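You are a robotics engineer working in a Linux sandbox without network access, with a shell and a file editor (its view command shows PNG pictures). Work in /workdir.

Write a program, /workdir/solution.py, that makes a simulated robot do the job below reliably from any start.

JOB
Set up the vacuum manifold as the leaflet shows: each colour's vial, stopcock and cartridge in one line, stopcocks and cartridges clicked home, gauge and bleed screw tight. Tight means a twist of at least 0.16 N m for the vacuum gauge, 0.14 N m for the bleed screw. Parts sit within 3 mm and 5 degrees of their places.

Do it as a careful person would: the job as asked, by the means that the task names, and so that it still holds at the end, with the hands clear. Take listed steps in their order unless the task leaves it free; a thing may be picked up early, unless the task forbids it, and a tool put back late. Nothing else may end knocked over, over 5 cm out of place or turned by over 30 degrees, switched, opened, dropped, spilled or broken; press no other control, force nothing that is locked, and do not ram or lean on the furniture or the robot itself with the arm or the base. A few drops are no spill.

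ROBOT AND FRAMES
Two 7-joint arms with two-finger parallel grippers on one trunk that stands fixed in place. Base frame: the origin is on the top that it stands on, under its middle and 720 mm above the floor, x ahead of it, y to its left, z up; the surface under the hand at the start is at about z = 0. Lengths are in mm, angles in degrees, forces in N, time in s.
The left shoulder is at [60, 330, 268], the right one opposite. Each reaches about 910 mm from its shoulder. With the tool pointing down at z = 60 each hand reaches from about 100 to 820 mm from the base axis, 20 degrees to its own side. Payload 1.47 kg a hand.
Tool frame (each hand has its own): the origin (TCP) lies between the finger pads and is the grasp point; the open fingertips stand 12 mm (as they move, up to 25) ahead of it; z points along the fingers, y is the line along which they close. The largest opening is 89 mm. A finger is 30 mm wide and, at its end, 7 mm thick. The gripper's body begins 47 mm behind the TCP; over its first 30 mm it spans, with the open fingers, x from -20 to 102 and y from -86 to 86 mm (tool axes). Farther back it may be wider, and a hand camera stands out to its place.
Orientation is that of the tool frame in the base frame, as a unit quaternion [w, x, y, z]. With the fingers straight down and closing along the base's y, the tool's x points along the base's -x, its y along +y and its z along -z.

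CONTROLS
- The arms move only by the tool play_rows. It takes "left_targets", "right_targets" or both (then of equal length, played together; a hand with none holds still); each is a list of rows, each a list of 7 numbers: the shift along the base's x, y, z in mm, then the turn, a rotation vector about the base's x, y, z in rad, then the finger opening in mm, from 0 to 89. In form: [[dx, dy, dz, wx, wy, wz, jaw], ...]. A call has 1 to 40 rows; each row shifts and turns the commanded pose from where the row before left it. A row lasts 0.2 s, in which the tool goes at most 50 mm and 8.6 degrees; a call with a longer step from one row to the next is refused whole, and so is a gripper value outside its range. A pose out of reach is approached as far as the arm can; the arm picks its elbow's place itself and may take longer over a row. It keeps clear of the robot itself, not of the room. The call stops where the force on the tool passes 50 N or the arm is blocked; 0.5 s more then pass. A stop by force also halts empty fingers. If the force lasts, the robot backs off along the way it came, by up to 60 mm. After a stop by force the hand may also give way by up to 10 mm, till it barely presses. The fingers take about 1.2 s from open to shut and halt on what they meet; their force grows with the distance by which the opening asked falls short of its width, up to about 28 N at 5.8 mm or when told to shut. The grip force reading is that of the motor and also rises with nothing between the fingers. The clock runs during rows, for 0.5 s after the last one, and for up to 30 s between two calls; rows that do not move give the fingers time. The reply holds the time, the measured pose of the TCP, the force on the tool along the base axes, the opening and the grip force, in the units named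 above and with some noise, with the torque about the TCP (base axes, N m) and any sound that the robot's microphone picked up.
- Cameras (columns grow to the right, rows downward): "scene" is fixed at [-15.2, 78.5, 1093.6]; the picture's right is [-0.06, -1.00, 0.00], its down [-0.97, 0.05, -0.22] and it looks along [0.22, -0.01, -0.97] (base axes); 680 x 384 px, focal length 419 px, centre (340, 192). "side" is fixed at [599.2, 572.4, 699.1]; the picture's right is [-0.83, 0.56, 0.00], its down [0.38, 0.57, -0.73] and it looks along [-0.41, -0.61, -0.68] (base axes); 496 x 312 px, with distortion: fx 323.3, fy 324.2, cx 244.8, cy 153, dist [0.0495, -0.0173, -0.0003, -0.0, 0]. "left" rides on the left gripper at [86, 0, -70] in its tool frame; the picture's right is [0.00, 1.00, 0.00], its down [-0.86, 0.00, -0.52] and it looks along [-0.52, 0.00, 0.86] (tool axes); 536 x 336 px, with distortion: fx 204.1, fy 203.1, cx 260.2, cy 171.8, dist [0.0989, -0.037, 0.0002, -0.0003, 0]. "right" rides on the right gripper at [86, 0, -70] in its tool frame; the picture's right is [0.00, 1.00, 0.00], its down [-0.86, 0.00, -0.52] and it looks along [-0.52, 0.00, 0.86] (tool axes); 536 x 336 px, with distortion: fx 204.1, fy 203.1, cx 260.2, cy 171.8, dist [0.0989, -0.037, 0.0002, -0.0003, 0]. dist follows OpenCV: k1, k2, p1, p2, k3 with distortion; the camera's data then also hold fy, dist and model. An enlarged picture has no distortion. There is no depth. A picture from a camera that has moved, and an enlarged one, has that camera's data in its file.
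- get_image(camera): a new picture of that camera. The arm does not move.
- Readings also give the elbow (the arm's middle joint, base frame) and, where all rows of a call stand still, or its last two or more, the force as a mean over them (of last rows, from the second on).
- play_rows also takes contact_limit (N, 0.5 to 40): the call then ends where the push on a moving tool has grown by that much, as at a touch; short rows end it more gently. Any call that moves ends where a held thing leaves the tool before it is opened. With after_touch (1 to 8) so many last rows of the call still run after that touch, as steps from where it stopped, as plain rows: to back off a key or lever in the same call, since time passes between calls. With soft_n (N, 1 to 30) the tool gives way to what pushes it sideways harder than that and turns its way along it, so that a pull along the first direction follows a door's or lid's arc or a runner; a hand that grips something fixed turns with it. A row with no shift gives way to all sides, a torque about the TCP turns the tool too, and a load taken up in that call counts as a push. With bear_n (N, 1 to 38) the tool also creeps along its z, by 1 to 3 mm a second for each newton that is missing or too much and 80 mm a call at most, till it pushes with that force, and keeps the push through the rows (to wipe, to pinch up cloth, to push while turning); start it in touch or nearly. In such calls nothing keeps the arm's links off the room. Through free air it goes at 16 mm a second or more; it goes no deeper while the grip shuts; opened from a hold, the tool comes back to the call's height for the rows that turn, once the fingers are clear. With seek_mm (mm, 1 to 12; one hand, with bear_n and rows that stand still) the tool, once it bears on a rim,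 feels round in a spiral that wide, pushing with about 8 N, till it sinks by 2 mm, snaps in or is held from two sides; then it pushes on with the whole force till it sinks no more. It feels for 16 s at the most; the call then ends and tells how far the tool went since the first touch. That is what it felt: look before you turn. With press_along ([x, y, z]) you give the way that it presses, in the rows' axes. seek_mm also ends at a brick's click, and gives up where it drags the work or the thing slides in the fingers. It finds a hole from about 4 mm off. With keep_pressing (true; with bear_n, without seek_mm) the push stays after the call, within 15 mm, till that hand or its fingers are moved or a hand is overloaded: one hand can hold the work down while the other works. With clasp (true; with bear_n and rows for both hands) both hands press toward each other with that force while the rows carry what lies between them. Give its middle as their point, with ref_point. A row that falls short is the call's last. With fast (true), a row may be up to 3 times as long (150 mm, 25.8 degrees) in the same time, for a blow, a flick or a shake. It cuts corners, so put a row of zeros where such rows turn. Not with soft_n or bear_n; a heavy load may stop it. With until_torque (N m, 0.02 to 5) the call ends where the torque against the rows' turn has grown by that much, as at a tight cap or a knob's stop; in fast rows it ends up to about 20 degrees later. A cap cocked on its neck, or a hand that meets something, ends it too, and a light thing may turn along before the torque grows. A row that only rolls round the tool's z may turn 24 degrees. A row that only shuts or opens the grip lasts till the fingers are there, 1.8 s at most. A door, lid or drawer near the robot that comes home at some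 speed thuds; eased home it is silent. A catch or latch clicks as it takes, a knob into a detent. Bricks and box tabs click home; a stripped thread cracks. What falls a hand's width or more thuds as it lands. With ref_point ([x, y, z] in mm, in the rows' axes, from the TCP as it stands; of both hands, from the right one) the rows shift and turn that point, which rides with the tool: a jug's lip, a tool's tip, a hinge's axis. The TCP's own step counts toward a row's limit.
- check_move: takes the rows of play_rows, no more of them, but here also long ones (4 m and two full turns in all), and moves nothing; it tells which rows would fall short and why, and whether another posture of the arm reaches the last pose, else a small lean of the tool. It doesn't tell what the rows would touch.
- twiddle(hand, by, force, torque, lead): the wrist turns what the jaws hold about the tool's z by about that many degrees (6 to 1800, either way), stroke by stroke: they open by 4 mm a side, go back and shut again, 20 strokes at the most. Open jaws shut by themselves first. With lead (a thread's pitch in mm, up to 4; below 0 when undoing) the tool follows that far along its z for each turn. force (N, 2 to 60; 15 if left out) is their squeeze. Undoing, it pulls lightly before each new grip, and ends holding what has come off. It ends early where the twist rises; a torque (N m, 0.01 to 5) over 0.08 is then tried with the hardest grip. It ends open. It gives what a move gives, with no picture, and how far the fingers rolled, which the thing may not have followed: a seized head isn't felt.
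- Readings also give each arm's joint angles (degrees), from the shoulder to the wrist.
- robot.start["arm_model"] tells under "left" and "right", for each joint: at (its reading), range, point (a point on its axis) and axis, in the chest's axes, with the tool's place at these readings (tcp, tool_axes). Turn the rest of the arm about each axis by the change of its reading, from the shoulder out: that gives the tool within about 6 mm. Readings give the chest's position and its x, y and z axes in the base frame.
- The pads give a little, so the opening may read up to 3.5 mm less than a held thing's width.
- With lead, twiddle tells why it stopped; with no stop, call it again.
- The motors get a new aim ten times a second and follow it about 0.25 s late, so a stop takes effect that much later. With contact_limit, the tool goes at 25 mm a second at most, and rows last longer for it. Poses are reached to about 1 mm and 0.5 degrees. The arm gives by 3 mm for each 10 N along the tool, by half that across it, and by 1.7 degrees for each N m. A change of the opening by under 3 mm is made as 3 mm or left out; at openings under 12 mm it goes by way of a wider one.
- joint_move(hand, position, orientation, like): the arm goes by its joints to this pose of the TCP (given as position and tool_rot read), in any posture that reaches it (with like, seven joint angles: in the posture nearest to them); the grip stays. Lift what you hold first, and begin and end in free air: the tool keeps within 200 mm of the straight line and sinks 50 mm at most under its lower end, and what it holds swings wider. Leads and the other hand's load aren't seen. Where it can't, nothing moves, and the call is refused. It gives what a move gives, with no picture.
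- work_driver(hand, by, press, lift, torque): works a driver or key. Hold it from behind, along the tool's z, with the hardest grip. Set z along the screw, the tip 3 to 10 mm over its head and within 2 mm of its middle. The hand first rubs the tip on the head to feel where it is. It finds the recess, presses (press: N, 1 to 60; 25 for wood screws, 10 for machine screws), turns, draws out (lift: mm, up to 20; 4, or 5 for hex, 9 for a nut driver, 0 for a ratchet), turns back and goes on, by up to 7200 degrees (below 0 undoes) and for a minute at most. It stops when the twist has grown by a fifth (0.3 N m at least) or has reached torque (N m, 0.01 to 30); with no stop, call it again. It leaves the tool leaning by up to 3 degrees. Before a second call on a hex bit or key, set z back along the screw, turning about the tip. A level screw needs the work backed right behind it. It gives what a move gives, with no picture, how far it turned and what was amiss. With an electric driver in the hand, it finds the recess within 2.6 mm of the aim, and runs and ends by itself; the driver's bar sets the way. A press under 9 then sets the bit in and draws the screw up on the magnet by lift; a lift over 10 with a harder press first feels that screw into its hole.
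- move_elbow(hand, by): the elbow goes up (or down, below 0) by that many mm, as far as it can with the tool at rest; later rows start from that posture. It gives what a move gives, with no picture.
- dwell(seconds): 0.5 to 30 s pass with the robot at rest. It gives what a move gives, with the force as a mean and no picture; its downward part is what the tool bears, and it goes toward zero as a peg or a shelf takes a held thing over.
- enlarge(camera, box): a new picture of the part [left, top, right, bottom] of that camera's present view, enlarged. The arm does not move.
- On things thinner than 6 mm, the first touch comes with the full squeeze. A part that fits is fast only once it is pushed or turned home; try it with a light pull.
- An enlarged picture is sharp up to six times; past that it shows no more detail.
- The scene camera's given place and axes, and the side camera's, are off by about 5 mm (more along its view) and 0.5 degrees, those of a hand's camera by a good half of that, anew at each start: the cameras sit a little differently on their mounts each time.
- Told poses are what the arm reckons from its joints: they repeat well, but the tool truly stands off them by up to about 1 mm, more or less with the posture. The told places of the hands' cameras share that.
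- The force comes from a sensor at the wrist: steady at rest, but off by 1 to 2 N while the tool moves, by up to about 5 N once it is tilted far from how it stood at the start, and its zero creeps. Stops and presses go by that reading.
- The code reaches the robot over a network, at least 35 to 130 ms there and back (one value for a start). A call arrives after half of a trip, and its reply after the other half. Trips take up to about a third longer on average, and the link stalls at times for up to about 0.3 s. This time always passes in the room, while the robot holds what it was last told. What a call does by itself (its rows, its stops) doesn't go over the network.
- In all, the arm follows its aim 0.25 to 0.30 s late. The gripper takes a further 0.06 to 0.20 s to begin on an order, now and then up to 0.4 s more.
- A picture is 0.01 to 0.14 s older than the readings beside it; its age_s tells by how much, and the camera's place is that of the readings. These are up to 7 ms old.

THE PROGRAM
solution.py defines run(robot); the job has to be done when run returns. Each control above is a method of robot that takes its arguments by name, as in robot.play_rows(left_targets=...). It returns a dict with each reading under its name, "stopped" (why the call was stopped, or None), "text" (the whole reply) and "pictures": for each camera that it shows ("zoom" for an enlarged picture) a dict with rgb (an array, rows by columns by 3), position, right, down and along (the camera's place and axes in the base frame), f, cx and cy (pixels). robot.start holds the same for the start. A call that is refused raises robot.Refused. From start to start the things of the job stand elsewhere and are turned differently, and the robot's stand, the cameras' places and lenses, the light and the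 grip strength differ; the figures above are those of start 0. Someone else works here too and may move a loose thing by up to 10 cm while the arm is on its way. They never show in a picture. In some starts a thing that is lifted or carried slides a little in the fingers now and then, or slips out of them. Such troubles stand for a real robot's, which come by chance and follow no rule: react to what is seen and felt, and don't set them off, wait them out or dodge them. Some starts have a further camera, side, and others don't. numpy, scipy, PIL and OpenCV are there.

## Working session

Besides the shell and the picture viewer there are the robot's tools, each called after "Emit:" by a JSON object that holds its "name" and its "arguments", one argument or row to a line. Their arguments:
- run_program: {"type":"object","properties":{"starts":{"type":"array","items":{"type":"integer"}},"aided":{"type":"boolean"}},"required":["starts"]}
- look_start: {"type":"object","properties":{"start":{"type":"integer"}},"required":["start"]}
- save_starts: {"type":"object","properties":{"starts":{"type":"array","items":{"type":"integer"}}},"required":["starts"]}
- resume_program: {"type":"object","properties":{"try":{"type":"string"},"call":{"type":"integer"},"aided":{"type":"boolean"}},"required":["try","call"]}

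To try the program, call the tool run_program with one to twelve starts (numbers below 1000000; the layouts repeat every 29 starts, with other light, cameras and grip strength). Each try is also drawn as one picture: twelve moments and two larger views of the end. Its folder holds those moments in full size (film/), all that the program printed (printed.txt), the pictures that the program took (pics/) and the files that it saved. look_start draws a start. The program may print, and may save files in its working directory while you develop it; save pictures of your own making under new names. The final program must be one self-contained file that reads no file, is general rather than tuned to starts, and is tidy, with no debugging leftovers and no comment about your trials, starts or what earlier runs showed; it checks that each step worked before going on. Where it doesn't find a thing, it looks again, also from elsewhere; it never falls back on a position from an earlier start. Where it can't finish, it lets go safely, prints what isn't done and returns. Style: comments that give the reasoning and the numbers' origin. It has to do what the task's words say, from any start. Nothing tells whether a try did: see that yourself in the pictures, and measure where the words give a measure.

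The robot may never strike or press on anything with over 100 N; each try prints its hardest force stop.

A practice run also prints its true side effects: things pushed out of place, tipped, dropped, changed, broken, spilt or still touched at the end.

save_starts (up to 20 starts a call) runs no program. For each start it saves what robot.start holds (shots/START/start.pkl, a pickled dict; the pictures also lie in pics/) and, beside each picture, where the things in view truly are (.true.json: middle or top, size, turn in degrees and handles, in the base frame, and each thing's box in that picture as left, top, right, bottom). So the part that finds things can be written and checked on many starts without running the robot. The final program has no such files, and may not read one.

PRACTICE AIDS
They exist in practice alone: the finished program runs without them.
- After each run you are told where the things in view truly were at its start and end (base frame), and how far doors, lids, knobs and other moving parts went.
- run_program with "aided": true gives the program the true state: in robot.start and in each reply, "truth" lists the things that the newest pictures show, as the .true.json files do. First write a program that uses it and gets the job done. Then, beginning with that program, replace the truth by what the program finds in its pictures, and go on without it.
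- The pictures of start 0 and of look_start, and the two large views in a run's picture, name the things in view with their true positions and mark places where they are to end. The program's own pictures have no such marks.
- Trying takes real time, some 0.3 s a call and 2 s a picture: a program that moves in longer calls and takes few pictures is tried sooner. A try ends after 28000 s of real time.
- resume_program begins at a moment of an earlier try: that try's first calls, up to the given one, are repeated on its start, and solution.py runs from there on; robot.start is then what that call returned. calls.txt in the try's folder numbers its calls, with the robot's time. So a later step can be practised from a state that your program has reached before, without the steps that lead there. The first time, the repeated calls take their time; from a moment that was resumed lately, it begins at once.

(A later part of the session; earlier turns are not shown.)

Emit:
{"name": "run_program", "arguments": {
  "starts": [87,90,92,99,102,104,109,110,111,113,114,115],
  "aided": true
}}

```text
start 87: the program ran to its end; ended at 1292 s after 1266 calls; force stops 0; side effects: sp bleed is still touched; picture: runs/021_start87/film.png
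truly, at the start (base frame, mm): manifold lid middle [131.0, 59.0, 19.0], turned 93.0 degrees; red collection vial middle [347.0, 313.0, 42.0], turned -76.0 degrees; yellow collection vial middle [258.0, 290.0, 42.0], turned -76.0 degrees; green collection vial middle [392.0, 324.0, 42.0], turned -76.0 degrees; blue collection vial middle [303.0, 301.0, 42.0], turned -76.0 degrees; vacuum gauge middle [345.0, -359.0, 19.0], turned -73.0 degrees; bleed screw middle [39.0, -175.0, 15.0], turned -120.0 degrees; red stopcock middle [437.0, 77.0, 6.0], turned -179.0 degrees; yellow stopcock middle [366.0, -88.0, 5.0], turned -163.0 degrees; green stopcock middle [391.0, -331.0, 6.0], turned 29.0 degrees; blue stopcock middle [45.0, -93.0, 6.0], turned 142.0 degrees; red cartridge middle [392.0, 191.0, 9.0], turned 47.0 degrees; yellow cartridge middle [383.0, 8.0, 9.0], turned -164.0 degrees; green cartridge middle [415.0, -79.0, 9.0], turned -135.0 degrees; blue cartridge middle [106.0, -154.0, 9.0], turned 15.0 degrees; fittings holder middle [270.0, -195.0, 8.0], turned -90.0 degrees
truly, at the end (base frame, mm): manifold lid middle [280.0, 60.0, 105.0], turned -90.0 degrees; red collection vial middle [274.0, 122.0, 45.0], turned 73.0 degrees; yellow collection vial middle [274.0, 81.0, 45.0], turned 105.0 degrees; green collection vial middle [274.0, 40.0, 45.0], turned 115.0 degrees; blue collection vial middle [274.0, -3.0, 45.0], turned -119.0 degrees; vacuum gauge middle [274.0, 166.0, 122.0], turned -78.0 degrees; bleed screw middle [553.0, -137.0, 629.0], turned 90.0 degrees; red stopcock middle [437.0, 77.0, 6.0], turned -179.0 degrees; yellow stopcock middle [366.0, -88.0, 5.0], turned -163.0 degrees; green stopcock middle [391.0, -331.0, 6.0], turned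 29.0 degrees; blue stopcock middle [45.0, -93.0, 6.0], turned 142.0 degrees; red cartridge middle [392.0, 191.0, 9.0], turned 47.0 degrees; yellow cartridge middle [383.0, 8.0, 9.0], turned -164.0 degrees; green cartridge middle [415.0, -79.0, 9.0], turned -135.0 degrees; blue cartridge middle [106.0, -154.0, 9.0], turned 15.0 degrees
r6b6l7whnnw7hp6-python3-3.13.15/lib/python3.13/json/encoder.py", line 435, in _iterencode
    yield from _iterencode_dict(o, _current_indent_level)
    yield from chunks
    yield from chunks
    yield buf + _floatstr(value)
                ~~~~~~~~~^^^^^^^
RecursionError: maximum recursion depth exceeded

start 90: the program ran to its end; ended at 1645 s after 970 calls; force stops 0; side effects: none; picture: runs/021_start90/film.png
truly, at the start (base frame, mm): manifold lid middle [345.0, 169.0, 19.0], turned -8.0 degrees; red collection vial middle [409.0, 291.0, 42.0], turned -112.0 degrees; yellow collection vial middle [324.0, 326.0, 42.0], turned -112.0 degrees; green collection vial middle [452.0, 274.0, 42.0], turned -112.0 degrees; blue collection vial middle [367.0, 309.0, 42.0], turned -112.0 degrees; vacuum gauge middle [108.0, 12.0, 19.0], turned -20.0 degrees; bleed screw middle [415.0, -125.0, 15.0], turned 176.0 degrees; red stopcock middle [496.0, -249.0, 5.0], turned -177.0 degrees; yellow stopcock middle [402.0, -177.0, 5.0], turned -6.0 degrees; green stopcock middle [142.0, -197.0, 6.0], turned -15.0 degrees; blue stopcock middle [394.0, -48.0, 6.0], turned -21.0 degrees; red cartridge middle [125.0, -93.0, 9.0], turned 76.0 degrees; yellow cartridge middle [236.0, -108.0, 9.0], turned 81.0 degrees; green cartridge middle [272.0, -403.0, 14.0], turned 30.0 degrees; blue cartridge middle [442.0, 17.0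, 9.0], turned 111.0 degrees; manifold tank middle [330.0, -40.0, 46.0], turned -90.0 degrees
truly, at the end (base frame, mm): manifold lid middle [329.0, -40.0, 105.0], turned -90.0 degrees; red collection vial middle [323.0, 23.0, 45.0], turned 111.0 degrees; yellow collection vial middle [323.0, -20.0, 45.0], turned 119.0 degrees; green collection vial middle [323.0, -61.0, 45.0], turned 122.0 degrees; blue collection vial middle [325.0, -103.0, 45.0], turned 62.0 degrees; vacuum gauge middle [323.0, 66.0, 122.0], turned -5.0 degrees; bleed screw middle [323.0, -146.0, 118.0], turned -91.0 degrees; red stopcock middle [321.0, 23.0, 118.0], turned -90.0 degrees; yellow stopcock middle [321.0, -19.0, 118.0], turned -92.0 degrees; green stopcock middle [321.0, -61.0, 118.0], turned -92.0 degrees; blue stopcock middle [321.0, -103.0, 118.0], turned -92.0 degrees; red cartridge middle [323.0, 24.0, 162.0], turned -81.0 degrees; yellow cartridge middle [322.0, -19.0, 162.0], turned -167.0 degrees; green cartridge middle [323.0, -61.0, 163.0], turned -105.0 degrees; blue cartridge middle [324.0, -103.0, 162.0], turned -121.0 degrees; pump head middle [320.0, -800.0, 62.0], turned -90.0 degrees
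the manifold has moved
the yellow cartridge didn't go in
the manifold has moved
the manifold has moved
The manifold is set up.

start 92: the program ran to its end; ended at 1648 s after 982 calls; force stops 0; side effects: none; picture: runs/021_start92/film.png
truly, at the start (base frame, mm): manifold lid middle [313.0, 407.0, 19.0], turned 4.0 degrees; red collection vial middle [210.0, 520.0, 42.0], turned -112.0 degrees; yellow collection vial middle [124.0, 554.0, 42.0], turned -112.0 degrees; green collection vial middle [252.0, 502.0, 42.0], turned -112.0 degrees; blue collection vial middle [167.0, 537.0, 42.0], turned -112.0 degrees; vacuum gauge middle [465.0, 10.0, 19.0], turned -167.0 degrees; bleed screw middle [223.0, 220.0, 15.0], turned -111.0 degrees; red stopcock middle [467.0, -68.0, 6.0], turned 169.0 degrees; yellow stopcock middle [214.0, 166.0, 6.0], turned -174.0 degrees; green stopcock middle [579.0, -26.0, 5.0], turned -108.0 degrees; blue stopcock middle [262.0, 150.0, 5.0], turned -117.0 degrees; red cartridge middle [90.0, -120.0, 9.0], turned -112.0 degrees; yellow cartridge middle [413.0, 80.0, 9.0], turned 180.0 degrees; green cartridge middle [461.0, 197.0, 9.0], turned 96.0 degrees; blue cartridge middle [116.0, 97.0, 9.0], turned 133.0 degrees; manifold tank middle [330.0, 210.0, 46.0], turned -90.0 degrees
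truly, at the end (base frame, mm): manifold lid middle [329.0, 210.0, 105.0], turned -90.0 degrees; red collection vial middle [323.0, 273.0, 45.0], turned -161.0 degrees; yellow collection vial middle [324.0, 231.0, 45.0], turned 143.0 degrees; green collection vial middle [324.0, 189.0, 45.0], turned -119.0 degrees; blue collection vial middle [325.0, 147.0, 45.0], turned 161.0 degrees; vacuum gauge middle [323.0, 316.0, 122.0], turned 31.0 degrees; bleed screw middle [323.0, 104.0, 118.0], turned -147.0 degrees; red stopcock middle [321.0, 273.0, 118.0], turned -91.0 degrees; yellow stopcock middle [321.0, 231.0, 118.0], turned -92.0 degrees; green stopcock middle [321.0, 189.0, 118.0], turned -91.0 degrees; blue stopcock middle [321.0, 147.0, 118.0], turned -91.0 degrees; red cartridge middle [323.0, 272.0, 162.0], turned 177.0 degrees; yellow cartridge middle [323.0, 231.0, 162.0], turned -44.0 degrees; green cartridge middle [323.0, 189.0, 162.0], turned -90.0 degrees; blue cartridge middle [323.0, 147.0, 162.0], turned 98.0 degrees; pump head middle [320.0, -550.0, 62.0], turned -90.0 degrees
joint_move was refused: it found no way there; nothing moved
the manifold has moved
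the manifold has moved
the manifold has moved
the manifold has moved
The manifold is set up.

start 99: the program ran to its end; ended at 1292 s after 645 calls; force stops 0; side effects: none; picture: runs/021_start99/film.png
truly, at the start (base frame, mm): manifold lid middle [263.0, 131.0, 19.0], turned 3.0 degrees; red collection vial middle [355.0, 280.0, 42.0], turned -55.0 degrees; yellow collection vial middle [279.0, 228.0, 42.0], turned -55.0 degrees; green collection vial middle [393.0, 306.0, 42.0], turned -55.0 degrees; blue collection vial middle [317.0, 254.0, 42.0], turned -55.0 degrees; vacuum gauge middle [270.0, -527.0, 19.0], turned 167.0 degrees; bleed screw middle [375.0, -88.0, 15.0], turned -137.0 degrees; red stopcock middle [135.0, -169.0, 5.0], turned -165.0 degrees; yellow stopcock middle [348.0, -190.0, 6.0], turned -24.0 degrees; green stopcock middle [344.0, -522.0, 6.0], turned 54.0 degrees; red cartridge middle [392.0, -39.0, 9.0], turned 171.0 degrees; yellow cartridge middle [186.0, -23.0, 9.0], turned -101.0 degrees; green cartridge middle [185.0, -195.0, 9.0], turned -113.0 degrees; blue cartridge middle [426.0, -306.0, 9.0], turned 96.0 degrees; leaflet middle [559.0, -90.0, 133.0], turned -90.0 degrees; manifold tank middle [280.0, -90.0, 46.0], turned -90.0 degrees
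truly, at the end (base frame, mm): manifold lid middle [279.0, -89.0, 105.0], turned -90.0 degrees; red collection vial middle [273.0, -27.0, 45.0], turned -108.0 degrees; yellow collection vial middle [273.0, -69.0, 45.0], turned -54.0 degrees; green collection vial middle [274.0, -110.0, 45.0], turned -86.0 degrees; blue collection vial middle [273.0, -153.0, 45.0], turned -92.0 degrees; vacuum gauge middle [273.0, 17.0, 122.0], turned 82.0 degrees; bleed screw middle [273.0, -195.0, 118.0], turned -134.0 degrees; red stopcock middle [271.0, -26.0, 118.0], turned -92.0 degrees; yellow stopcock middle [271.0, -68.0, 118.0], turned -92.0 degrees; green stopcock middle [271.0, -110.0, 118.0], turned -91.0 degrees; blue stopcock middle [92.0, -411.0, 5.0], turned -57.0 degrees; red cartridge middle [392.0, -39.0, 9.0], turned 171.0 degrees; yellow cartridge middle [186.0, -23.0, 9.0], turned -101.0 degrees; green cartridge middle [185.0, -195.0, 9.0], turned -113.0 degrees; blue cartridge middle [426.0, -306.0, 9.0], turned 96.0 degrees; pump head middle [270.0, -850.0, 62.0], turned -90.0 degrees
the right arm can't reach all the way
the right arm can't reach all the way
the right arm can't reach all the way
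the right arm can't reach all the way
the right arm has no clear way
the right arm can't reach all the way
the right arm can't reach all the way
the right arm has no clear way
the right arm can't reach all the way
the right arm can't reach all the way
the right arm has no clear way
the right arm can't reach all the way
Not done: blue stopcock, red cartridge, yellow cartridge, green cartridge, blue cartridge

start 102: the program ran to its end; ended at 1672 s after 1001 calls; force stops 0; side effects: none; picture: runs/021_start102/film.png
truly, at the start (base frame, mm): manifold lid middle [133.0, 591.0, 19.0], turned -77.0 degrees; red collection vial middle [433.0, 652.0, 42.0], turned -112.0 degrees; yellow collection vial middle [348.0, 687.0, 42.0], turned -112.0 degrees; green collection vial middle [475.0, 635.0, 42.0], turned -112.0 degrees; blue collection vial middle [390.0, 670.0, 42.0], turned -112.0 degrees; vacuum gauge middle [122.0, 101.0, 19.0], turned 52.0 degrees; bleed screw middle [466.0, 33.0, 15.0], turned -45.0 degrees; red stopcock middle [265.0, 383.0, 6.0], turned 119.0 degrees; yellow stopcock middle [304.0, -91.0, 5.0], turned 0.0 degrees; green stopcock middle [445.0, 237.0, 6.0], turned -169.0 degrees; blue stopcock middle [460.0, 315.0, 6.0], turned 171.0 degrees; red cartridge middle [222.0, 205.0, 9.0], turned 79.0 degrees; yellow cartridge middle [432.0, 392.0, 9.0], turned -133.0 degrees; green cartridge middle [202.0, 389.0, 9.0], turned -80.0 degrees; blue cartridge middle [159.0, -33.0, 9.0], turned -119.0 degrees; fittings holder middle [320.0, 55.0, 8.0], turned -90.0 degrees
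truly, at the end (base frame, mm): manifold lid middle [329.0, 311.0, 105.0], turned -90.0 degrees; red collection vial middle [324.0, 372.0, 45.0], turned 162.0 degrees; yellow collection vial middle [324.0, 331.0, 45.0], turned 36.0 degrees; green collection vial middle [324.0, 289.0, 45.0], turned 55.0 degrees; blue collection vial middle [324.0, 248.0, 45.0], turned -58.0 degrees; vacuum gauge middle [324.0, 417.0, 122.0], turned -9.0 degrees; bleed screw middle [323.0, 205.0, 118.0], turned -22.0 degrees; red stopcock middle [321.0, 374.0, 118.0], turned -89.0 degrees; yellow stopcock middle [321.0, 332.0, 118.0], turned -92.0 degrees; green stopcock middle [321.0, 290.0, 118.0], turned -87.0 degrees; blue stopcock middle [321.0, 248.0, 118.0], turned -92.0 degrees; red cartridge middle [323.0, 374.0, 162.0], turned 175.0 degrees; yellow cartridge middle [324.0, 332.0, 162.0], turned 76.0 degrees; green cartridge middle [324.0, 290.0, 162.0], turned 102.0 degrees; blue cartridge middle [324.0, 248.0, 162.0], turned -1.0 degrees; scrap tray middle [300.0, -670.0, 11.0], turned -93.0 degrees
the manifold has moved
the manifold has moved
the manifold has moved
the manifold has moved
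the manifold has moved
the left hand was stopped: stopped in row 1 (left hand): the held thing left the tool; the commanded pose is now the measured one
the right arm was stopped on its way: stopped (right hand): the held thing left the tool; the commanded pose is now the measured one
The manifold is set up.

start 104: the program ran to its end; ended at 1548 s after 868 calls; force stops 0; side effects: none; picture: runs/021_start104/film.png
truly, at the start (base frame, mm): manifold lid middle [226.0, 438.0, 19.0], turned 2.0 degrees; red collection vial middle [359.0, 536.0, 42.0], turned -93.0 degrees; yellow collection vial middle [267.0, 541.0, 42.0], turned -93.0 degrees; green collection vial middle [405.0, 534.0, 42.0], turned -93.0 degrees; blue collection vial middle [313.0, 538.0, 42.0], turned -93.0 degrees; vacuum gauge middle [144.0, -41.0, 19.0], turned 121.0 degrees; bleed screw middle [279.0, -105.0, 23.0], turned -26.0 degrees; red stopcock middle [411.0, 115.0, 6.0], turned -42.0 degrees; yellow stopcock middle [445.0, 309.0, 6.0], turned -34.0 degrees; green stopcock middle [260.0, 111.0, 6.0], turned -120.0 degrees; blue stopcock middle [452.0, 172.0, 6.0], turned 155.0 degrees; red cartridge middle [353.0, 58.0, 9.0], turned 174.0 degrees; yellow cartridge middle [144.0, 81.0, 9.0], turned 83.0 degrees; green cartridge middle [511.0, -89.0, 9.0], turned -74.0 degrees; blue cartridge middle [143.0, -161.0, 9.0], turned 70.0 degrees; vial holder middle [336.0, 537.0, 13.0], turned -93.0 degrees
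truly, at the end (base frame, mm): manifold lid middle [330.0, 210.0, 105.0], turned -90.0 degrees; red collection vial middle [324.0, 273.0, 45.0], turned 154.0 degrees; yellow collection vial middle [323.0, 231.0, 45.0], turned -47.0 degrees; green collection vial middle [323.0, 189.0, 45.0], turned 5.0 degrees; blue collection vial middle [324.0, 147.0, 45.0], turned -103.0 degrees; vacuum gauge middle [324.0, 316.0, 122.0], turned 19.0 degrees; bleed screw middle [323.0, 104.0, 118.0], turned -107.0 degrees; red stopcock middle [321.0, 273.0, 118.0], turned -91.0 degrees; yellow stopcock middle [321.0, 231.0, 118.0], turned -91.0 degrees; green stopcock middle [321.0, 189.0, 118.0], turned -90.0 degrees; blue stopcock middle [321.0, 147.0, 118.0], turned -92.0 degrees; red cartridge middle [324.0, 273.0, 162.0], turned -77.0 degrees; yellow cartridge middle [323.0, 231.0, 162.0], turned -173.0 degrees; green cartridge middle [323.0, 189.0, 162.0], turned 77.0 degrees; blue cartridge middle [325.0, 147.0, 162.0], turned -13.0 degrees; pump head middle [320.0, -550.0, 62.0], turned -90.0 degrees
the yellow stopcock isn't seen in the hand
the yellow stopcock isn't seen in the hand
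the blue cartridge isn't seen in the hand
the blue cartridge isn't seen in the hand
the manifold has moved
The manifold is set up.

start 109: the program ran to its end; ended at 1521 s after 844 calls; force stops 0; side effects: none; picture: runs/021_start109/film.png
truly, at the start (base frame, mm): manifold lid middle [368.0, 300.0, 19.0], turned 177.0 degrees; red collection vial middle [250.0, 468.0, 42.0], turned -54.0 degrees; yellow collection vial middle [176.0, 413.0, 42.0], turned -54.0 degrees; green collection vial middle [287.0, 495.0, 42.0], turned -54.0 degrees; blue collection vial middle [213.0, 441.0, 42.0], turned -54.0 degrees; vacuum gauge middle [286.0, -281.0, 19.0], turned 152.0 degrees; bleed screw middle [356.0, -309.0, 15.0], turned 4.0 degrees; red stopcock middle [442.0, 108.0, 6.0], turned 94.0 degrees; yellow stopcock middle [379.0, 227.0, 6.0], turned -11.0 degrees; green stopcock middle [123.0, -156.0, 6.0], turned -77.0 degrees; blue stopcock middle [163.0, 60.0, 6.0], turned -101.0 degrees; red cartridge middle [182.0, 125.0, 9.0], turned -117.0 degrees; yellow cartridge middle [244.0, 99.0, 9.0], turned -178.0 degrees; green cartridge middle [444.0, -44.0, 9.0], turned 142.0 degrees; blue cartridge middle [446.0, 50.0, 9.0], turned -146.0 degrees; fittings holder middle [320.0, -145.0, 8.0], turned -90.0 degrees
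truly, at the end (base frame, mm): manifold lid middle [330.0, 110.0, 105.0], turned -90.0 degrees; red collection vial middle [324.0, 173.0, 45.0], turned -119.0 degrees; yellow collection vial middle [324.0, 131.0, 45.0], turned 89.0 degrees; green collection vial middle [324.0, 89.0, 45.0], turned 67.0 degrees; blue collection vial middle [323.0, 47.0, 45.0], turned 80.0 degrees; vacuum gauge middle [324.0, 216.0, 122.0], turned 86.0 degrees; bleed screw middle [323.0, 4.0, 118.0], turned 86.0 degrees; red stopcock middle [321.0, 174.0, 118.0], turned -92.0 degrees; yellow stopcock middle [321.0, 132.0, 118.0], turned -92.0 degrees; green stopcock middle [321.0, 89.0, 118.0], turned -90.0 degrees; red cartridge middle [323.0, 173.0, 162.0], turned -42.0 degrees; yellow cartridge middle [324.0, 131.0, 162.0], turned -154.0 degrees; green cartridge middle [324.0, 90.0, 162.0], turned -95.0 degrees; blue cartridge middle [323.0, 49.0, 163.0], turned 86.0 degrees; pump head middle [320.0, -650.0, 62.0], turned -90.0 degrees; scrap tray middle [300.0, -870.0, 11.0], turned -93.0 degrees
the left arm can't reach all the way
the manifold has moved
the green cartridge didn't go in
the manifold has moved
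The manifold is set up.

start 110: the program ran to its end; ended at 1410 s after 703 calls; force stops 0; side effects: sp cock yellow is still touched; picture: runs/021_start110/film.png
truly, at the start (base frame, mm): manifold lid middle [319.0, 227.0, 19.0], turned 3.0 degrees; red collection vial middle [293.0, 363.0, 42.0], turned -108.0 degrees; yellow collection vial middle [205.0, 391.0, 42.0], turned -108.0 degrees; green collection vial middle [336.0, 349.0, 42.0], turned -108.0 degrees; blue collection vial middle [249.0, 377.0, 42.0], turned -108.0 degrees; vacuum gauge middle [180.0, -341.0, 19.0], turned 45.0 degrees; bleed screw middle [393.0, -248.0, 15.0], turned 60.0 degrees; red stopcock middle [318.0, -147.0, 6.0], turned 137.0 degrees; yellow stopcock middle [4.0, -145.0, 6.0], turned 45.0 degrees; green stopcock middle [376.0, 42.0, 6.0], turned 115.0 degrees; blue stopcock middle [166.0, -205.0, 13.0], turned 169.0 degrees; red cartridge middle [456.0, -373.0, 9.0], turned 12.0 degrees; yellow cartridge middle [352.0, -98.0, 9.0], turned -127.0 degrees; green cartridge middle [86.0, -92.0, 9.0], turned -84.0 degrees; blue cartridge middle [291.0, -404.0, 9.0], turned -93.0 degrees; leaflet middle [559.0, 10.0, 133.0], turned -90.0 degrees
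truly, at the end (base frame, mm): manifold lid middle [279.0, 11.0, 105.0], turned -90.0 degrees; red collection vial middle [274.0, 74.0, 45.0], turned -142.0 degrees; yellow collection vial middle [274.0, 31.0, 45.0], turned -9.0 degrees; green collection vial middle [274.0, -10.0, 45.0], turned 140.0 degrees; blue collection vial middle [274.0, -53.0, 45.0], turned 175.0 degrees; vacuum gauge middle [273.0, 117.0, 122.0], turned -29.0 degrees; bleed screw middle [273.0, -95.0, 118.0], turned -46.0 degrees; red stopcock middle [271.0, 74.0, 118.0], turned -89.0 degrees; yellow stopcock middle [5.0, -145.0, 62.0], turned 44.0 degrees; green stopcock middle [271.0, -10.0, 118.0], turned -88.0 degrees; blue stopcock middle [271.0, -52.0, 118.0], turned -91.0 degrees; red cartridge middle [456.0, -373.0, 9.0], turned 12.0 degrees; yellow cartridge middle [351.0, -97.0, 9.0], turned 166.0 degrees; green cartridge middle [86.0, -92.0, 9.0], turned -84.0 degrees; blue cartridge middle [291.0, -404.0, 9.0], turned -93.0 degrees; fittings holder middle [270.0, -246.0, 8.0], turned -91.0 degrees
the vacuum gauge isn't where it was
the left arm has no clear way
the left arm has no clear way
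the right arm has no clear way
the fingers didn't get the green stopcock right
the other hand can't get at the green stopcock
the right arm has no clear way
the right arm has no clear way
the right arm has no clear way
the right arm has no clear way
the right arm has no clear way
the right arm has no clear way
the right arm has no clear way
dev stop

start 111: the program ran to its end; ended at 1809 s after 960 calls; force stops 0; side effects: none; picture: runs/021_start111/film.png
truly, at the start (base frame, mm): manifold lid middle [256.0, 520.0, 19.0], turned -179.0 degrees; red collection vial middle [270.0, 376.0, 42.0], turned -107.0 degrees; yellow collection vial middle [182.0, 402.0, 42.0], turned -107.0 degrees; green collection vial middle [314.0, 362.0, 42.0], turned -107.0 degrees; blue collection vial middle [226.0, 389.0, 42.0], turned -107.0 degrees; vacuum gauge middle [163.0, 137.0, 19.0], turned -122.0 degrees; bleed screw middle [167.0, -106.0, 15.0], turned -80.0 degrees; red stopcock middle [469.0, -202.0, 5.0], turned -161.0 degrees; yellow stopcock middle [451.0, 32.0, 6.0], turned 83.0 degrees; green stopcock middle [431.0, -114.0, 6.0], turned 25.0 degrees; blue stopcock middle [205.0, -213.0, 6.0], turned -130.0 degrees; red cartridge middle [427.0, 161.0, 9.0], turned -128.0 degrees; yellow cartridge middle [546.0, -137.0, 9.0], turned 109.0 degrees; green cartridge middle [242.0, 44.0, 9.0], turned -144.0 degrees; blue cartridge middle [321.0, -346.0, 9.0], turned -66.0 degrees; fittings holder middle [320.0, -145.0, 8.0], turned -90.0 degrees
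truly, at the end (base frame, mm): manifold lid middle [330.0, 110.0, 105.0], turned -90.0 degrees; red collection vial middle [325.0, 173.0, 45.0], turned 19.0 degrees; yellow collection vial middle [324.0, 131.0, 45.0], turned 172.0 degrees; green collection vial middle [323.0, 89.0, 45.0], turned -150.0 degrees; blue collection vial middle [325.0, 47.0, 45.0], turned -55.0 degrees; vacuum gauge middle [324.0, 216.0, 122.0], turned -84.0 degrees; bleed screw middle [324.0, 4.0, 118.0], turned -33.0 degrees; red stopcock middle [321.0, 174.0, 118.0], turned -92.0 degrees; yellow stopcock middle [321.0, 132.0, 118.0], turned -92.0 degrees; green stopcock middle [321.0, 90.0, 118.0], turned -92.0 degrees; blue stopcock middle [321.0, 47.0, 118.0], turned -90.0 degrees; red cartridge middle [324.0, 174.0, 162.0], turned 179.0 degrees; yellow cartridge middle [324.0, 132.0, 162.0], turned 31.0 degrees; green cartridge middle [265.0, 83.0, 9.0], turned 31.0 degrees; blue cartridge middle [324.0, 47.0, 162.0], turned -149.0 degrees; manifold tank middle [330.0, 110.0, 46.0], turned -90.0 degrees
the left arm can't reach all the way
the left arm can't reach all the way
the other hand can't get at the yellow stopcock
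the other hand can't get at the yellow stopcock
the manifold has moved
the left arm has no clear way
the left arm has no clear way
the manifold has moved
the manifold has moved
the fingers have no room at the green cartridge
the fingers have no room at the green cartridge
the fingers have no room at the green cartridge
the fingers have no room at the green cartridge
dev stop

start 113: the program ran to its end; ended at 1164 s after 1068 calls; force stops 0; side effects: sp gauge is still touched; picture: runs/021_start113/film.png
truly, at the start (base frame, mm): manifold lid middle [265.0, 399.0, 19.0], turned -3.0 degrees; red collection vial middle [342.0, 571.0, 42.0], turned -95.0 degrees; yellow collection vial middle [250.0, 579.0, 42.0], turned -95.0 degrees; green collection vial middle [387.0, 567.0, 42.0], turned -95.0 degrees; blue collection vial middle [296.0, 575.0, 42.0], turned -95.0 degrees; vacuum gauge middle [273.0, -163.0, 20.0], turned -178.0 degrees; bleed screw middle [197.0, 226.0, 15.0], turned 109.0 degrees; red stopcock middle [215.0, -58.0, 7.0], turned 12.0 degrees; yellow stopcock middle [219.0, 146.0, 5.0], turned -26.0 degrees; green stopcock middle [442.0, 89.0, 6.0], turned 140.0 degrees; blue stopcock middle [447.0, 163.0, 6.0], turned 138.0 degrees; red cartridge middle [151.0, 12.0, 9.0], turned -144.0 degrees; yellow cartridge middle [153.0, -166.0, 9.0], turned 113.0 degrees; green cartridge middle [552.0, -140.0, 9.0], turned 80.0 degrees; blue cartridge middle [424.0, -75.0, 9.0], turned -12.0 degrees; leaflet middle [609.0, 210.0, 133.0], turned -90.0 degrees
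truly, at the end (base frame, mm): manifold lid middle [509.0, -56.0, 29.0], turned -2.0 degrees; red collection vial middle [333.0, 263.0, 45.0], turned 134.0 degrees; yellow collection vial middle [330.0, 220.0, 45.0], turned -152.0 degrees; green collection vial middle [328.0, 179.0, 45.0], turned 73.0 degrees; blue collection vial middle [327.0, 137.0, 45.0], turned 33.0 degrees; vacuum gauge middle [323.0, 314.0, 150.0], turned 89.0 degrees; bleed screw middle [431.0, -270.0, 15.0], turned -175.0 degrees; red stopcock middle [215.0, -58.0, 7.0], turned 12.0 degrees; yellow stopcock middle [219.0, 146.0, 5.0], turned -26.0 degrees; green stopcock middle [442.0, 89.0, 6.0], turned 140.0 degrees; blue stopcock middle [447.0, 163.0, 6.0], turned 138.0 degrees; red cartridge middle [151.0, 12.0, 9.0], turned -144.0 degrees; yellow cartridge middle [153.0, -166.0, 9.0], turned 113.0 degrees; green cartridge middle [669.0, -169.0, 9.0], turned 20.0 degrees; blue cartridge middle [427.0, -55.0, 9.0], turned -3.0 degrees; manifold tank middle [336.0, 200.0, 46.0], turned -93.0 degrees
the vacuum gauge didn't go in
the vacuum gauge didn't go in
the manifold lid can't be found
the manifold lid can't be found
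the manifold lid can't be found
the manifold lid can't be found
the manifold lid can't be found
the manifold lid can't be found
the manifold lid can't be found
the manifold lid can't be found
the manifold lid can't be found
the manifold lid can't be found
the manifold lid can't be found
dev stop

start 114: the program ran to its end; ended at 881 s after 460 calls; force stops 0; side effects: none; picture: runs/021_start114/film.png
truly, at the start (base frame, mm): manifold lid middle [147.0, 163.0, 19.0], turned 147.0 degrees; red collection vial middle [436.0, 371.0, 42.0], turned -98.0 degrees; yellow collection vial middle [345.0, 384.0, 42.0], turned -98.0 degrees; green collection vial middle [481.0, 364.0, 42.0], turned -98.0 degrees; blue collection vial middle [390.0, 378.0, 42.0], turned -98.0 degrees; vacuum gauge middle [104.0, -40.0, 19.0], turned -164.0 degrees; bleed screw middle [238.0, -55.0, 15.0], turned -120.0 degrees; red stopcock middle [383.0, -300.0, 5.0], turned -37.0 degrees; yellow stopcock middle [395.0, -47.0, 5.0], turned -60.0 degrees; green stopcock middle [206.0, 33.0, 5.0], turned -34.0 degrees; blue stopcock middle [483.0, -152.0, 6.0], turned 149.0 degrees; red cartridge middle [492.0, -227.0, 9.0], turned -21.0 degrees; yellow cartridge middle [336.0, -388.0, 9.0], turned -78.0 degrees; green cartridge middle [173.0, 2.0, 9.0], turned -80.0 degrees; blue cartridge middle [436.0, -24.0, 9.0], turned 157.0 degrees; manifold tank middle [330.0, 60.0, 46.0], turned -90.0 degrees
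truly, at the end (base frame, mm): manifold lid middle [330.0, 60.0, 105.0], turned -90.0 degrees; red collection vial middle [324.0, 123.0, 45.0], turned -2.0 degrees; yellow collection vial middle [324.0, 82.0, 45.0], turned 75.0 degrees; green collection vial middle [324.0, 39.0, 45.0], turned -160.0 degrees; blue collection vial middle [324.0, -4.0, 45.0], turned -121.0 degrees; vacuum gauge middle [325.0, 166.0, 122.0], turned -57.0 degrees; bleed screw middle [324.0, -46.0, 121.0], turned -45.0 degrees; red stopcock middle [383.0, -300.0, 5.0], turned -37.0 degrees; yellow stopcock middle [395.0, -47.0, 5.0], turned -60.0 degrees; green stopcock middle [206.0, 33.0, 5.0], turned -34.0 degrees; blue stopcock middle [483.0, -152.0, 6.0], turned 149.0 degrees; red cartridge middle [492.0, -227.0, 9.0], turned -21.0 degrees; yellow cartridge middle [336.0, -388.0, 9.0], turned -78.0 degrees; green cartridge middle [173.0, 2.0, 9.0], turned -80.0 degrees; blue cartridge middle [436.0, -24.0, 9.0], turned 157.0 degrees; pump head middle [320.0, -700.0, 62.0], turned -90.0 degrees
the left arm has no clear way
the left arm was stopped on its way: stopped (left hand): the arm was blocked (forearm on something outside); the commanded pose is now the measured one
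the left arm has no clear way
the left arm was stopped on its way: stopped (left hand): the arm was blocked (forearm on something outside); the commanded pose is now the measured one
joint_move was refused: it found no way there; nothing moved
the left arm has no clear way
the left arm has no clear way
Not done: red stopcock, yellow stopcock, green stopcock, blue stopcock, red cartridge, yellow cartridge, green cartridge, blue cartridge, bleed screw

start 115: the program ran to its end; ended at 1659 s after 926 calls; force stops 0; side effects: none; picture: runs/021_start115/film.png
truly, at the start (base frame, mm): manifold lid middle [327.0, 330.0, 19.0], turned 3.0 degrees; red collection vial middle [265.0, 457.0, 42.0], turned -84.0 degrees; yellow collection vial middle [173.0, 448.0, 42.0], turned -84.0 degrees; green collection vial middle [311.0, 461.0, 42.0], turned -84.0 degrees; blue collection vial middle [219.0, 452.0, 42.0], turned -84.0 degrees; vacuum gauge middle [167.0, -219.0, 19.0], turned -81.0 degrees; bleed screw middle [527.0, -119.0, 15.0], turned 15.0 degrees; red stopcock middle [259.0, -284.0, 6.0], turned 169.0 degrees; yellow stopcock middle [436.0, -205.0, 6.0], turned -77.0 degrees; green stopcock middle [389.0, -93.0, 23.0], turned 0.0 degrees; blue stopcock middle [425.0, -70.0, 5.0], turned 8.0 degrees; red cartridge middle [380.0, -299.0, 9.0], turned -168.0 degrees; yellow cartridge middle [421.0, 30.0, 9.0], turned -136.0 degrees; green cartridge middle [215.0, 52.0, 9.0], turned 142.0 degrees; blue cartridge middle [121.0, -18.0, 9.0], turned -67.0 degrees; leaflet middle [579.0, 147.0, 133.0], turned -88.0 degrees
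truly, at the end (base frame, mm): manifold lid middle [329.0, 111.0, 105.0], turned -90.0 degrees; red collection vial middle [323.0, 175.0, 45.0], turned -112.0 degrees; yellow collection vial middle [324.0, 133.0, 45.0], turned 79.0 degrees; green collection vial middle [323.0, 91.0, 45.0], turned -144.0 degrees; blue collection vial middle [323.0, 48.0, 45.0], turned 92.0 degrees; vacuum gauge middle [323.0, 217.0, 122.0], turned -18.0 degrees; bleed screw middle [323.0, 5.0, 118.0], turned -169.0 degrees; red stopcock middle [320.0, 174.0, 118.0], turned -88.0 degrees; yellow stopcock middle [322.0, 135.0, 118.0], turned -152.0 degrees; green stopcock middle [320.0, 90.0, 118.0], turned -92.0 degrees; blue stopcock middle [320.0, 48.0, 118.0], turned -89.0 degrees; red cartridge middle [323.0, 174.0, 162.0], turned 179.0 degrees; yellow cartridge middle [323.0, 133.0, 162.0], turned -89.0 degrees; green cartridge middle [323.0, 91.0, 162.0], turned -95.0 degrees; blue cartridge middle [324.0, 49.0, 162.0], turned 166.0 degrees; pump head middle [320.0, -650.0, 62.0], turned -90.0 degrees
joint_move was refused: it found no way there; nothing moved
the red stopcock didn't go in
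the fingers didn't get the blue stopcock right
The manifold is set up.
```

```bash
cd /workdir
cat > dev/lg.sh <<'EOF'
#!/bin/bash
# lg.sh run pattern before after [nth]
f=/workdir/runs/$1/log.txt; n=$(grep -n -- "$2" $f | sed -n "${5:-1}p" | cut -d: -f1)
sed -n "$((n-$3)),$((n+$4))p" $f | sed 's/; the commanded pose is now the measured one//' | cut -c1-${W:-230}
EOF
chmod +x dev/lg.sh; grep -c . runs/021_start87/log.txt; dev/lg.sh 021_start87 "PICK bleed" 0 34; tail -5 runs/021_start87/log.txt | cut -c1-200
```

```text
1424
PICK bleed screw right set in cost 2.61 tool [[40.1, -173.7, 43.5] z[-0.0, 0.0, -1.0] x[-0.98, -0.21, -0.0]] w 23.56 37.56 grip [[-0.0, -0.0, 43.5] z[0.0, -0.0, -1.0] x[-0.97, -0.26, -0.0]] pic #264 err [1.1, 1.3, -0.1] tilt 0/0 y
   . 488.8 #265 r play_  [-65.3, -110.8, 179.0] F [-0.3, 0.4, -0.3] gap 37.6 
   . 490.9 #266 r joint {'dq': 3.7} [-41.1, -133.6, 176.8] F [-0.6, 1.6, 0.2] gap 37.6 
   . 492.3 #267 r joint {'dq': 4.2} [30.8, -125.4, 263.2] F [-0.5, -0.3, -0.5] gap 37.6 
   . 494.4 #268 r joint {'dq': 1.2} [262.9, 13.5, 406.7] F [-1.7, 5.4, 1.0] gap 37.6 
   . 496.7 #269 r joint {'dq': 0.6} [152.9, -127.2, 162.8] F [-0.7, 1.6, 0.2] gap 37.6 
   . 499.6 #272 r play_  [40.4, -173.6, 108.4] F [-0.5, 0.2, 0.1] gap 37.6 
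   . 500.4 #274 r play_  [40.5, -173.3, 108.5] F [-0.8, 0.4, 0.1] gap 37.6 
@56 track
track bleed screw 0.81 [[38.7, -175.7, -0.0] z[0.0, -0.0, 1.0] x[1.0, -0.05, -0.0]] moved 2.39 pic #275 err [-0.3, -0.7, -0.1] tilt 0/0 yaw -120.0
   . 501.3 #276 r play_  [38.6, -176.1, 99.3] F [-0.5, 0.2, -0.2] gap 37.6 
   . 505.5 #277 r play_ {'contact_limit': 4} [38.6, -175.9, 43.1] F [-0.8, 0.3, -0.3] gap 37.6 
   . 506.9 #278 r play_  [38.4, -175.9, 43.2] F [-0.8, 1.0, 0.6] gap 24.4 
   . 508.3 #279 r play_  [38.3, -175.5, 99.0] F [-0.7, 0.6, -1.1] gap 24.4 
@57 seating took 0.0
SET bleed screw right [[275.4, -44.8, 146.7] z[0.004, -0.0, -1.0] x[-0.0, 1.0, -0.0]] cost 0.0
   . 510.1 #280 r joint {'dq': 3.2} [252.7, -69.5, 207.9] F [-1.2, 3.6, -0.7] gap 24.0 
   . 512.7 #283 r play_  [358.8, 18.0, 316.2] F [-1.5, 4.3, 0.3] gap 24.0 
   . 515.0 #286 r play_  [413.5, 11.1, 428.1] F [-1.6, 5.2, 0.4] gap 24.0 
   . 517.5 #289 r play_  [441.2, -22.2, 542.2] F [-1.8, 5.7, 0.9] gap 24.0 
   . 518.5 #290 r joint {'dq': 75.9} [471.6, -64.4, 584.7] F [-1.3, 6.2, 0.3] gap 24.0 
   . 521.0 #293 r play_  [494.0, -95.5, 603.1] F [-2.1, 5.7, 0.6] gap 24.0 
   . 521.9 #294 r joint {'dq': 78.3} [508.8, -107.1, 603.6] F [-1.6, 5.5, 0.5] gap 24.0 
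   . 522.7 #295 r joint {'dq': 78.2} [513.5, -112.8, 609.4] F [-1.5, 5.6, 0.3] gap 24.0 
   . 523.5 #296 r joint {'dq': 79.1} [513.8, -119.6, 620.0] F [-1.8, 6.3, 0.5] gap 24.0 
   . 524.3 #297 r joint {'dq': 78.3} [516.0, -126.5, 626.5] F [-1.7, 6.4, 0.3] gap 24.0 
   . 525.1 #298 r joint {'dq': 79.0} [518.7, -131.2, 625.1] F [-1.8, 6.0, 0.4] gap 24.0 
   . 525.9 #299 r joint {'dq': 78.1} [519.6, -132.7, 626.0] F [-1.8, 5.5, 0.5] gap 24.0 
   . 526.7 #300 r joint {'dq': 79.4} [519.9, -137.1, 630.0] F [-1.6, 5.8, 0.6] gap 24.0 
   . 527.5 #301 r joint {'dq': 77.9} [520.2, -140.4, 632.9] F [-1.8, 6.1, 0.4] gap 24.0 
   . 528.3 #302 r joint {'dq': 79.3} [522.8, -141.7, 629.3] F [-1.7, 5.7, 0.3] gap 24.0 
   . 529.1 #303 r joint {'dq': 78.8} [522.6, -142.7, 629.9] F [-1.8, 5.8, 0.3] gap 24.0 
   . 529.9 #304 r joint {'dq': 79.0} [522.6, -142.6, 631.2] F [-1.6, 5.6, 0.0] gap 24.0 
   . 530.7 #305 r joint {'dq': 79.0} [522.6, -142.5, 631.7] F [-1.8, 5.9, 0.2] gap 24.0 
   . 531.5 #306 r joint {'dq': 78.6} [522.8, -143.2, 633.5] F [-1.7, 5.9, 0.6] gap 24.0 
    yield buf + _floatstr(value)
                ~~~~~~~~~^^^^^^^
RecursionError: maximum recursion depth exceeded

CPU 91.47
```

```bash
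cd /workdir && dev/lg.sh 021_start113 "SET vacuum" 0 75
```

```text
SET vacuum gauge left [[324.0, 315.2, 152.3] z[-0.002, -0.0, -1.0] x[1.0, 0.0, -0.0]] cost 0.07
   . 369.7 #242 l joint {'dq': 0.6} [324.3, 315.3, 179.6] F [0.1, -0.2, 0.0] gap 39.2 
   . 370.6 #244 l play_  [323.4, 314.7, 180.4] F [0.2, -0.2, 0.3] gap 39.2 
@53 track
track manifold lid 0.68 [[330.0, 210.5, 86.0] z[0.0, 0.0, 1.0] x[0.0, -1.0, 0.0]] moved 0.54 pic #245 err [-0.0, -0.5, 0.0] tilt 0/0 yaw -90.0
@54 fit_grip
fit_grip vacuum gauge 1 0.81 tip,top moved [[0.52, 0.01, 0.42], [0.21, -0.03, 0.42]] grip [[0.9, 0.0, 49.2] z[-0.011, -0.001, -1.0] x[-0.0, -1.0, 0.0]] pic #246 err [1.0, -0.3, 0.4] tilt 0/0 yaw -124.0
   . 371.8 #247 l play_  [323.9, 316.2, 180.0] F [-0.1, -0.1, 0.0] gap 39.2 
   . 372.9 #248 l dwell {'seconds': 0.5} [323.8, 316.1, 179.7] F [0.1, -0.2, -0.1] gap 39.2 
   . 375.1 #249 l play_ {'contact_limit': 4} [323.6, 315.1, 163.8] F [0.1, 0.1, 0.4] gap 39.2 
   . 375.9 #250 l play_  [323.7, 315.1, 164.0] F [0.0, -0.1, 0.5] gap 39.2 
   . 378.5 #251 l play_ {'bear_n': 5, 'soft_n': 2} [323.5, 315.5, 155.6] F [-1.9, 0.7, 5.0] gap 39.2 
  light gauge [0.16, 0.15, 2.9]
   . 379.3 #252 l play_  [323.5, 315.5, 155.6] F [-1.1, 0.4, 3.3] gap 39.2 
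   . 380.1 #253 l play_  [323.5, 315.5, 155.6] F [-1.0, 0.5, 3.2] gap 39.2 
   . 380.9 #254 l play_  [323.4, 315.4, 155.7] F [2.2, 2.5, 0.1] gap 39.2 
   . 382.4 #255 l play_  [323.4, 315.4, 155.9] F [1.3, 0.0, 0.1] gap 39.2 
   . 384.6 #256 l play_  [323.2, 316.1, 158.3] F [1.7, -1.1, 0.0] gap 39.2 
   . 402.0 #257 l play_ {'bear_n': 9, 'seek_mm': 4} [323.5, 316.7, 154.3] F [1.4, 3.3, 6.8] gap 39.2 ['the left tool went since the first touch: [-0.5, 0.6, -1.4]']
  seek gauge [-0.65, 0.16, 1.61]
   . 403.0 #258 l play_  [323.4, 316.7, 154.4] F [3.9, 1.3, 2.3] gap 39.2 
   . 404.4 #259 l play_  [323.2, 316.7, 154.4] F [4.6, 1.1, 0.3] gap 39.2 
   . 405.8 #260 l play_  [322.8, 315.9, 154.4] F [4.3, -1.0, 0.1] gap 39.2 
   . 407.2 #261 l play_  [322.4, 316.0, 154.7] F [3.8, -1.1, 0.1] gap 39.2 
   . 408.6 #262 l play_  [322.4, 316.0, 154.7] F [3.6, -0.8, 0.0] gap 39.2 
   . 410.0 #263 l play_  [322.1, 315.8, 156.5] F [1.2, 0.7, 0.1] gap 39.2 
SETBACK the vacuum gauge didn't go in
   . 410.8 #264 l play_  [322.1, 315.8, 156.6] F [1.4, 0.9, 0.1] gap 39.2 
   . 412.6 #265 l play_  [321.4, 315.3, 184.3] F [-0.1, 0.0, 0.1] gap 39.2 
@55 seating took 0.0
SET vacuum gauge left [[323.9, 315.1, 152.7] z[-0.001, -0.011, -1.0] x[-0.0, 1.0, -0.01]] cost 0.07
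   . 415.3 #266 l joint {'dq': 1.7} [323.7, 314.9, 179.7] F [-0.1, 0.0, 0.1] gap 39.2 
   . 416.2 #268 l play_  [324.9, 315.5, 180.6] F [-0.3, 0.0, 0.1] gap 39.2 
@56 track
track manifold lid 0.46 [[328.8, 209.5, 86.0] z[0.0, 0.0, 1.0] x[0.0, -1.0, 0.0]] moved 1.54 pic #269 err [-0.2, 0.5, 0.0] tilt 0/0 yaw -90.0
@57 fit_grip
fit_grip vacuum gauge 1 0.77 tip,top moved [[0.25, -0.65, -0.42], [-1.27, -0.41, -0.37]] grip [[1.2, -0.6, 48.8] z[-0.052, 0.005, -0.999] x[-0.0, -1.0, -0.0]] pic #270 err [0.3, -0.6, -1.0] tilt 2/3 yaw -34.0
   . 417.3 #271 l play_  [321.9, 315.3, 180.2] F [0.0, -0.2, 0.1] gap 39.2 
   . 418.4 #272 l dwell {'seconds': 0.5} [322.2, 315.3, 180.5] F [0.2, -0.2, 0.2] gap 39.2 
   . 420.6 #273 l play_ {'contact_limit': 4} [323.0, 316.0, 162.1] F [0.0, -0.1, 0.5] gap 39.2 
   . 421.4 #274 l play_  [323.1, 316.0, 162.3] F [-0.1, 0.1, 0.5] gap 39.2 
   . 424.0 #275 l play_ {'bear_n': 5, 'soft_n': 2} [323.2, 316.2, 154.2] F [-2.3, 0.4, 5.1] gap 39.2 
  light gauge [0.64, 0.37, 1.93]
   . 424.9 #276 l play_  [322.9, 316.2, 154.1] F [2.3, -0.5, 2.5] gap 39.2 
   . 426.3 #277 l play_  [322.9, 316.2, 154.1] F [0.7, -0.1, 0.9] gap 39.2 
   . 427.7 #278 l play_  [322.9, 316.2, 154.2] F [0.8, -0.1, 0.3] gap 39.2 
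   . 429.1 #279 l play_  [322.7, 316.2, 155.7] F [0.3, -0.7, 0.0] gap 39.2 
   . 430.5 #280 l play_  [322.5, 316.4, 156.8] F [0.0, -0.2, 0.1] gap 39.2 
   . 441.9 #281 l play_ {'bear_n': 9, 'seek_mm': 4} [322.4, 316.6, 153.4] F [-0.4, 1.0, 0.6] gap 39.2 ['the left tool went since the first touch: [-0.8, 0.6, -0.5]', 'stopped in row 10 (left hand): it sank and bears again, or is h
  seek gauge [0.18, 0.02, 1.16]
   . 443.4 #282 l play_  [322.3, 316.6, 153.5] F [0.0, -0.4, 0.3] gap 39.2 
   . 444.8 #283 l play_  [322.7, 316.7, 154.9] F [-0.3, -0.3, 0.3] gap 39.2 
   . 446.2 #284 l play_  [322.5, 316.8, 156.1] F [-0.3, -0.1, 0.2] gap 39.2 
SETBACK the vacuum gauge didn't go in
   . 447.0 #285 l play_  [322.5, 316.8, 156.1] F [0.1, -0.2, 0.2] gap 39.2 
   . 448.0 #286 l play_  [322.4, 316.8, 183.9] F [0.0, 0.0, 0.3] gap 39.2 
@58 staging took 0.2
ASIDE vacuum gauge left [[308.4, -239.5, 48.8] z[0.052, 0.0, -0.999] x[-1.0, 0.0, -0.05]]
   . 453.1 #287 l joint {'dq': 2.0} [308.2, -239.8, 109.7] F [-0.2, 0.0, -1.2] gap 39.2 
   . 454.0 #289 l play_  [308.7, -239.3, 108.8] F [-0.3, -0.5, -1.3] gap 39.2 
   . 456.2 #290 l play_ {'contact_limit': 3} [308.5, -238.9, 82.8] F [0.0, 0.1, -0.8] gap 39.2 ["stopped in row 8 (left hand): the force on the tool changed by as much as was asked; the commanded pose now lies on the row's line, a
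   . 457.4 #291 l play_  [308.9, -239.2, 83.1] F [-0.1, -0.2, 0.1] gap 53.2 
   . 458.5 #292 l play_  [308.6, -239.2, 111.3] F [-0.3, -0.1, -0.3] gap 53.2 
   . 460.8 #293 l joint {'dq': 0.6} [305.0, 162.7, 179.3] F [-0.4, -0.2, 0.3] gap 53.2 
   . 462.7 #295 l joint {'dq': 0.3} [305.3, 289.1, 167.3] F [0.4, -1.2, 0.2] gap 53.2 
@59 locate
  fit_at bleed screw 0.79 [[197.8, 225.0, -0.4] z[-0.036, 0.025, 0.999] x[0.86, -0.5, 0.04]] 0.78 [[197.0, 225.6, -0.0] z[-0.0, 0.0, 1.0] x[1.0, -0.04, 0.0]]
  fit_at bleed screw 0.43 [[229.6, 151.3, 1.6] z[-0.276, -0.439, 0.855] x[0.74, -0.66, -0.1]] 0.46 [[221.7, 140.9, 30.0] z[-0.0, 0.0, -1.0] x[1.0, -0.04, -0.0]]
  fit_at bleed screw 0.82 [[197.9, 225.1, -0.3] z[-0.038, 0.02, 0.999] x[0.94, -0.34, 0.04]] 0.77 [[197.0, 225.6, -0.0] z[-0.0, 0.0, 1.0] x[0.99, -0.13, 0.0]]
  fit_at bleed screw 0.4 [[223.0, 151.5, 47.8] z[0.003, -0.001, -1.0] x[0.99, -0.17, 0.0]] 0.39 [[222.9, 151.0, 0.0] z[0.0, 0.0, 1.0] x[0.98, -0.18, -0.0]]
  fit_at vacuum gauge 0 [[200.7, 246.7, -5.9] z[-0.253, -0.562, 0.787] x[0.91, -0.41, -0.0]] 0.07 [[193.8, 228.6, -0.0] z[0.0, -0.0, 1.0] x[1.0, 0.02, -0.0]]
locate bleed screw 0.82 [[197.0, 225.6, -0.0] z[-0.0, 0.0, 1.0] x[0.99, -0.13, 0.0]] rivals [0.07] pic #296 err [-0.0, -0.4, -0.1] tilt 0/0 yaw 109.0
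@60 picking took 22.6
PICK bleed screw left set in cost 2.51 tool [[197.0, 225.6, 43.5] z[0.0, -0.0, -1.0] x[-0.61, -0.8, -0.0]] w 23.56 37.56 grip [[0.0, 0.0, 43.5] z[-0.0, -0.0, -1.0] x[-0.5, -0.87, 0.0]] pic #296 err [-0.0, -0.4, -0.1] tilt 0/0 yaw 
   . 488.3 #297 l play_  [305.3, 289.0, 167.2] F [0.5, -0.9, -0.1] gap 37.2 
   . 491.5 #298 l joint {'dq': 0.8} [501.5, 274.2, 388.0] F [-1.1, -0.4, 0.0] gap 37.2 
```

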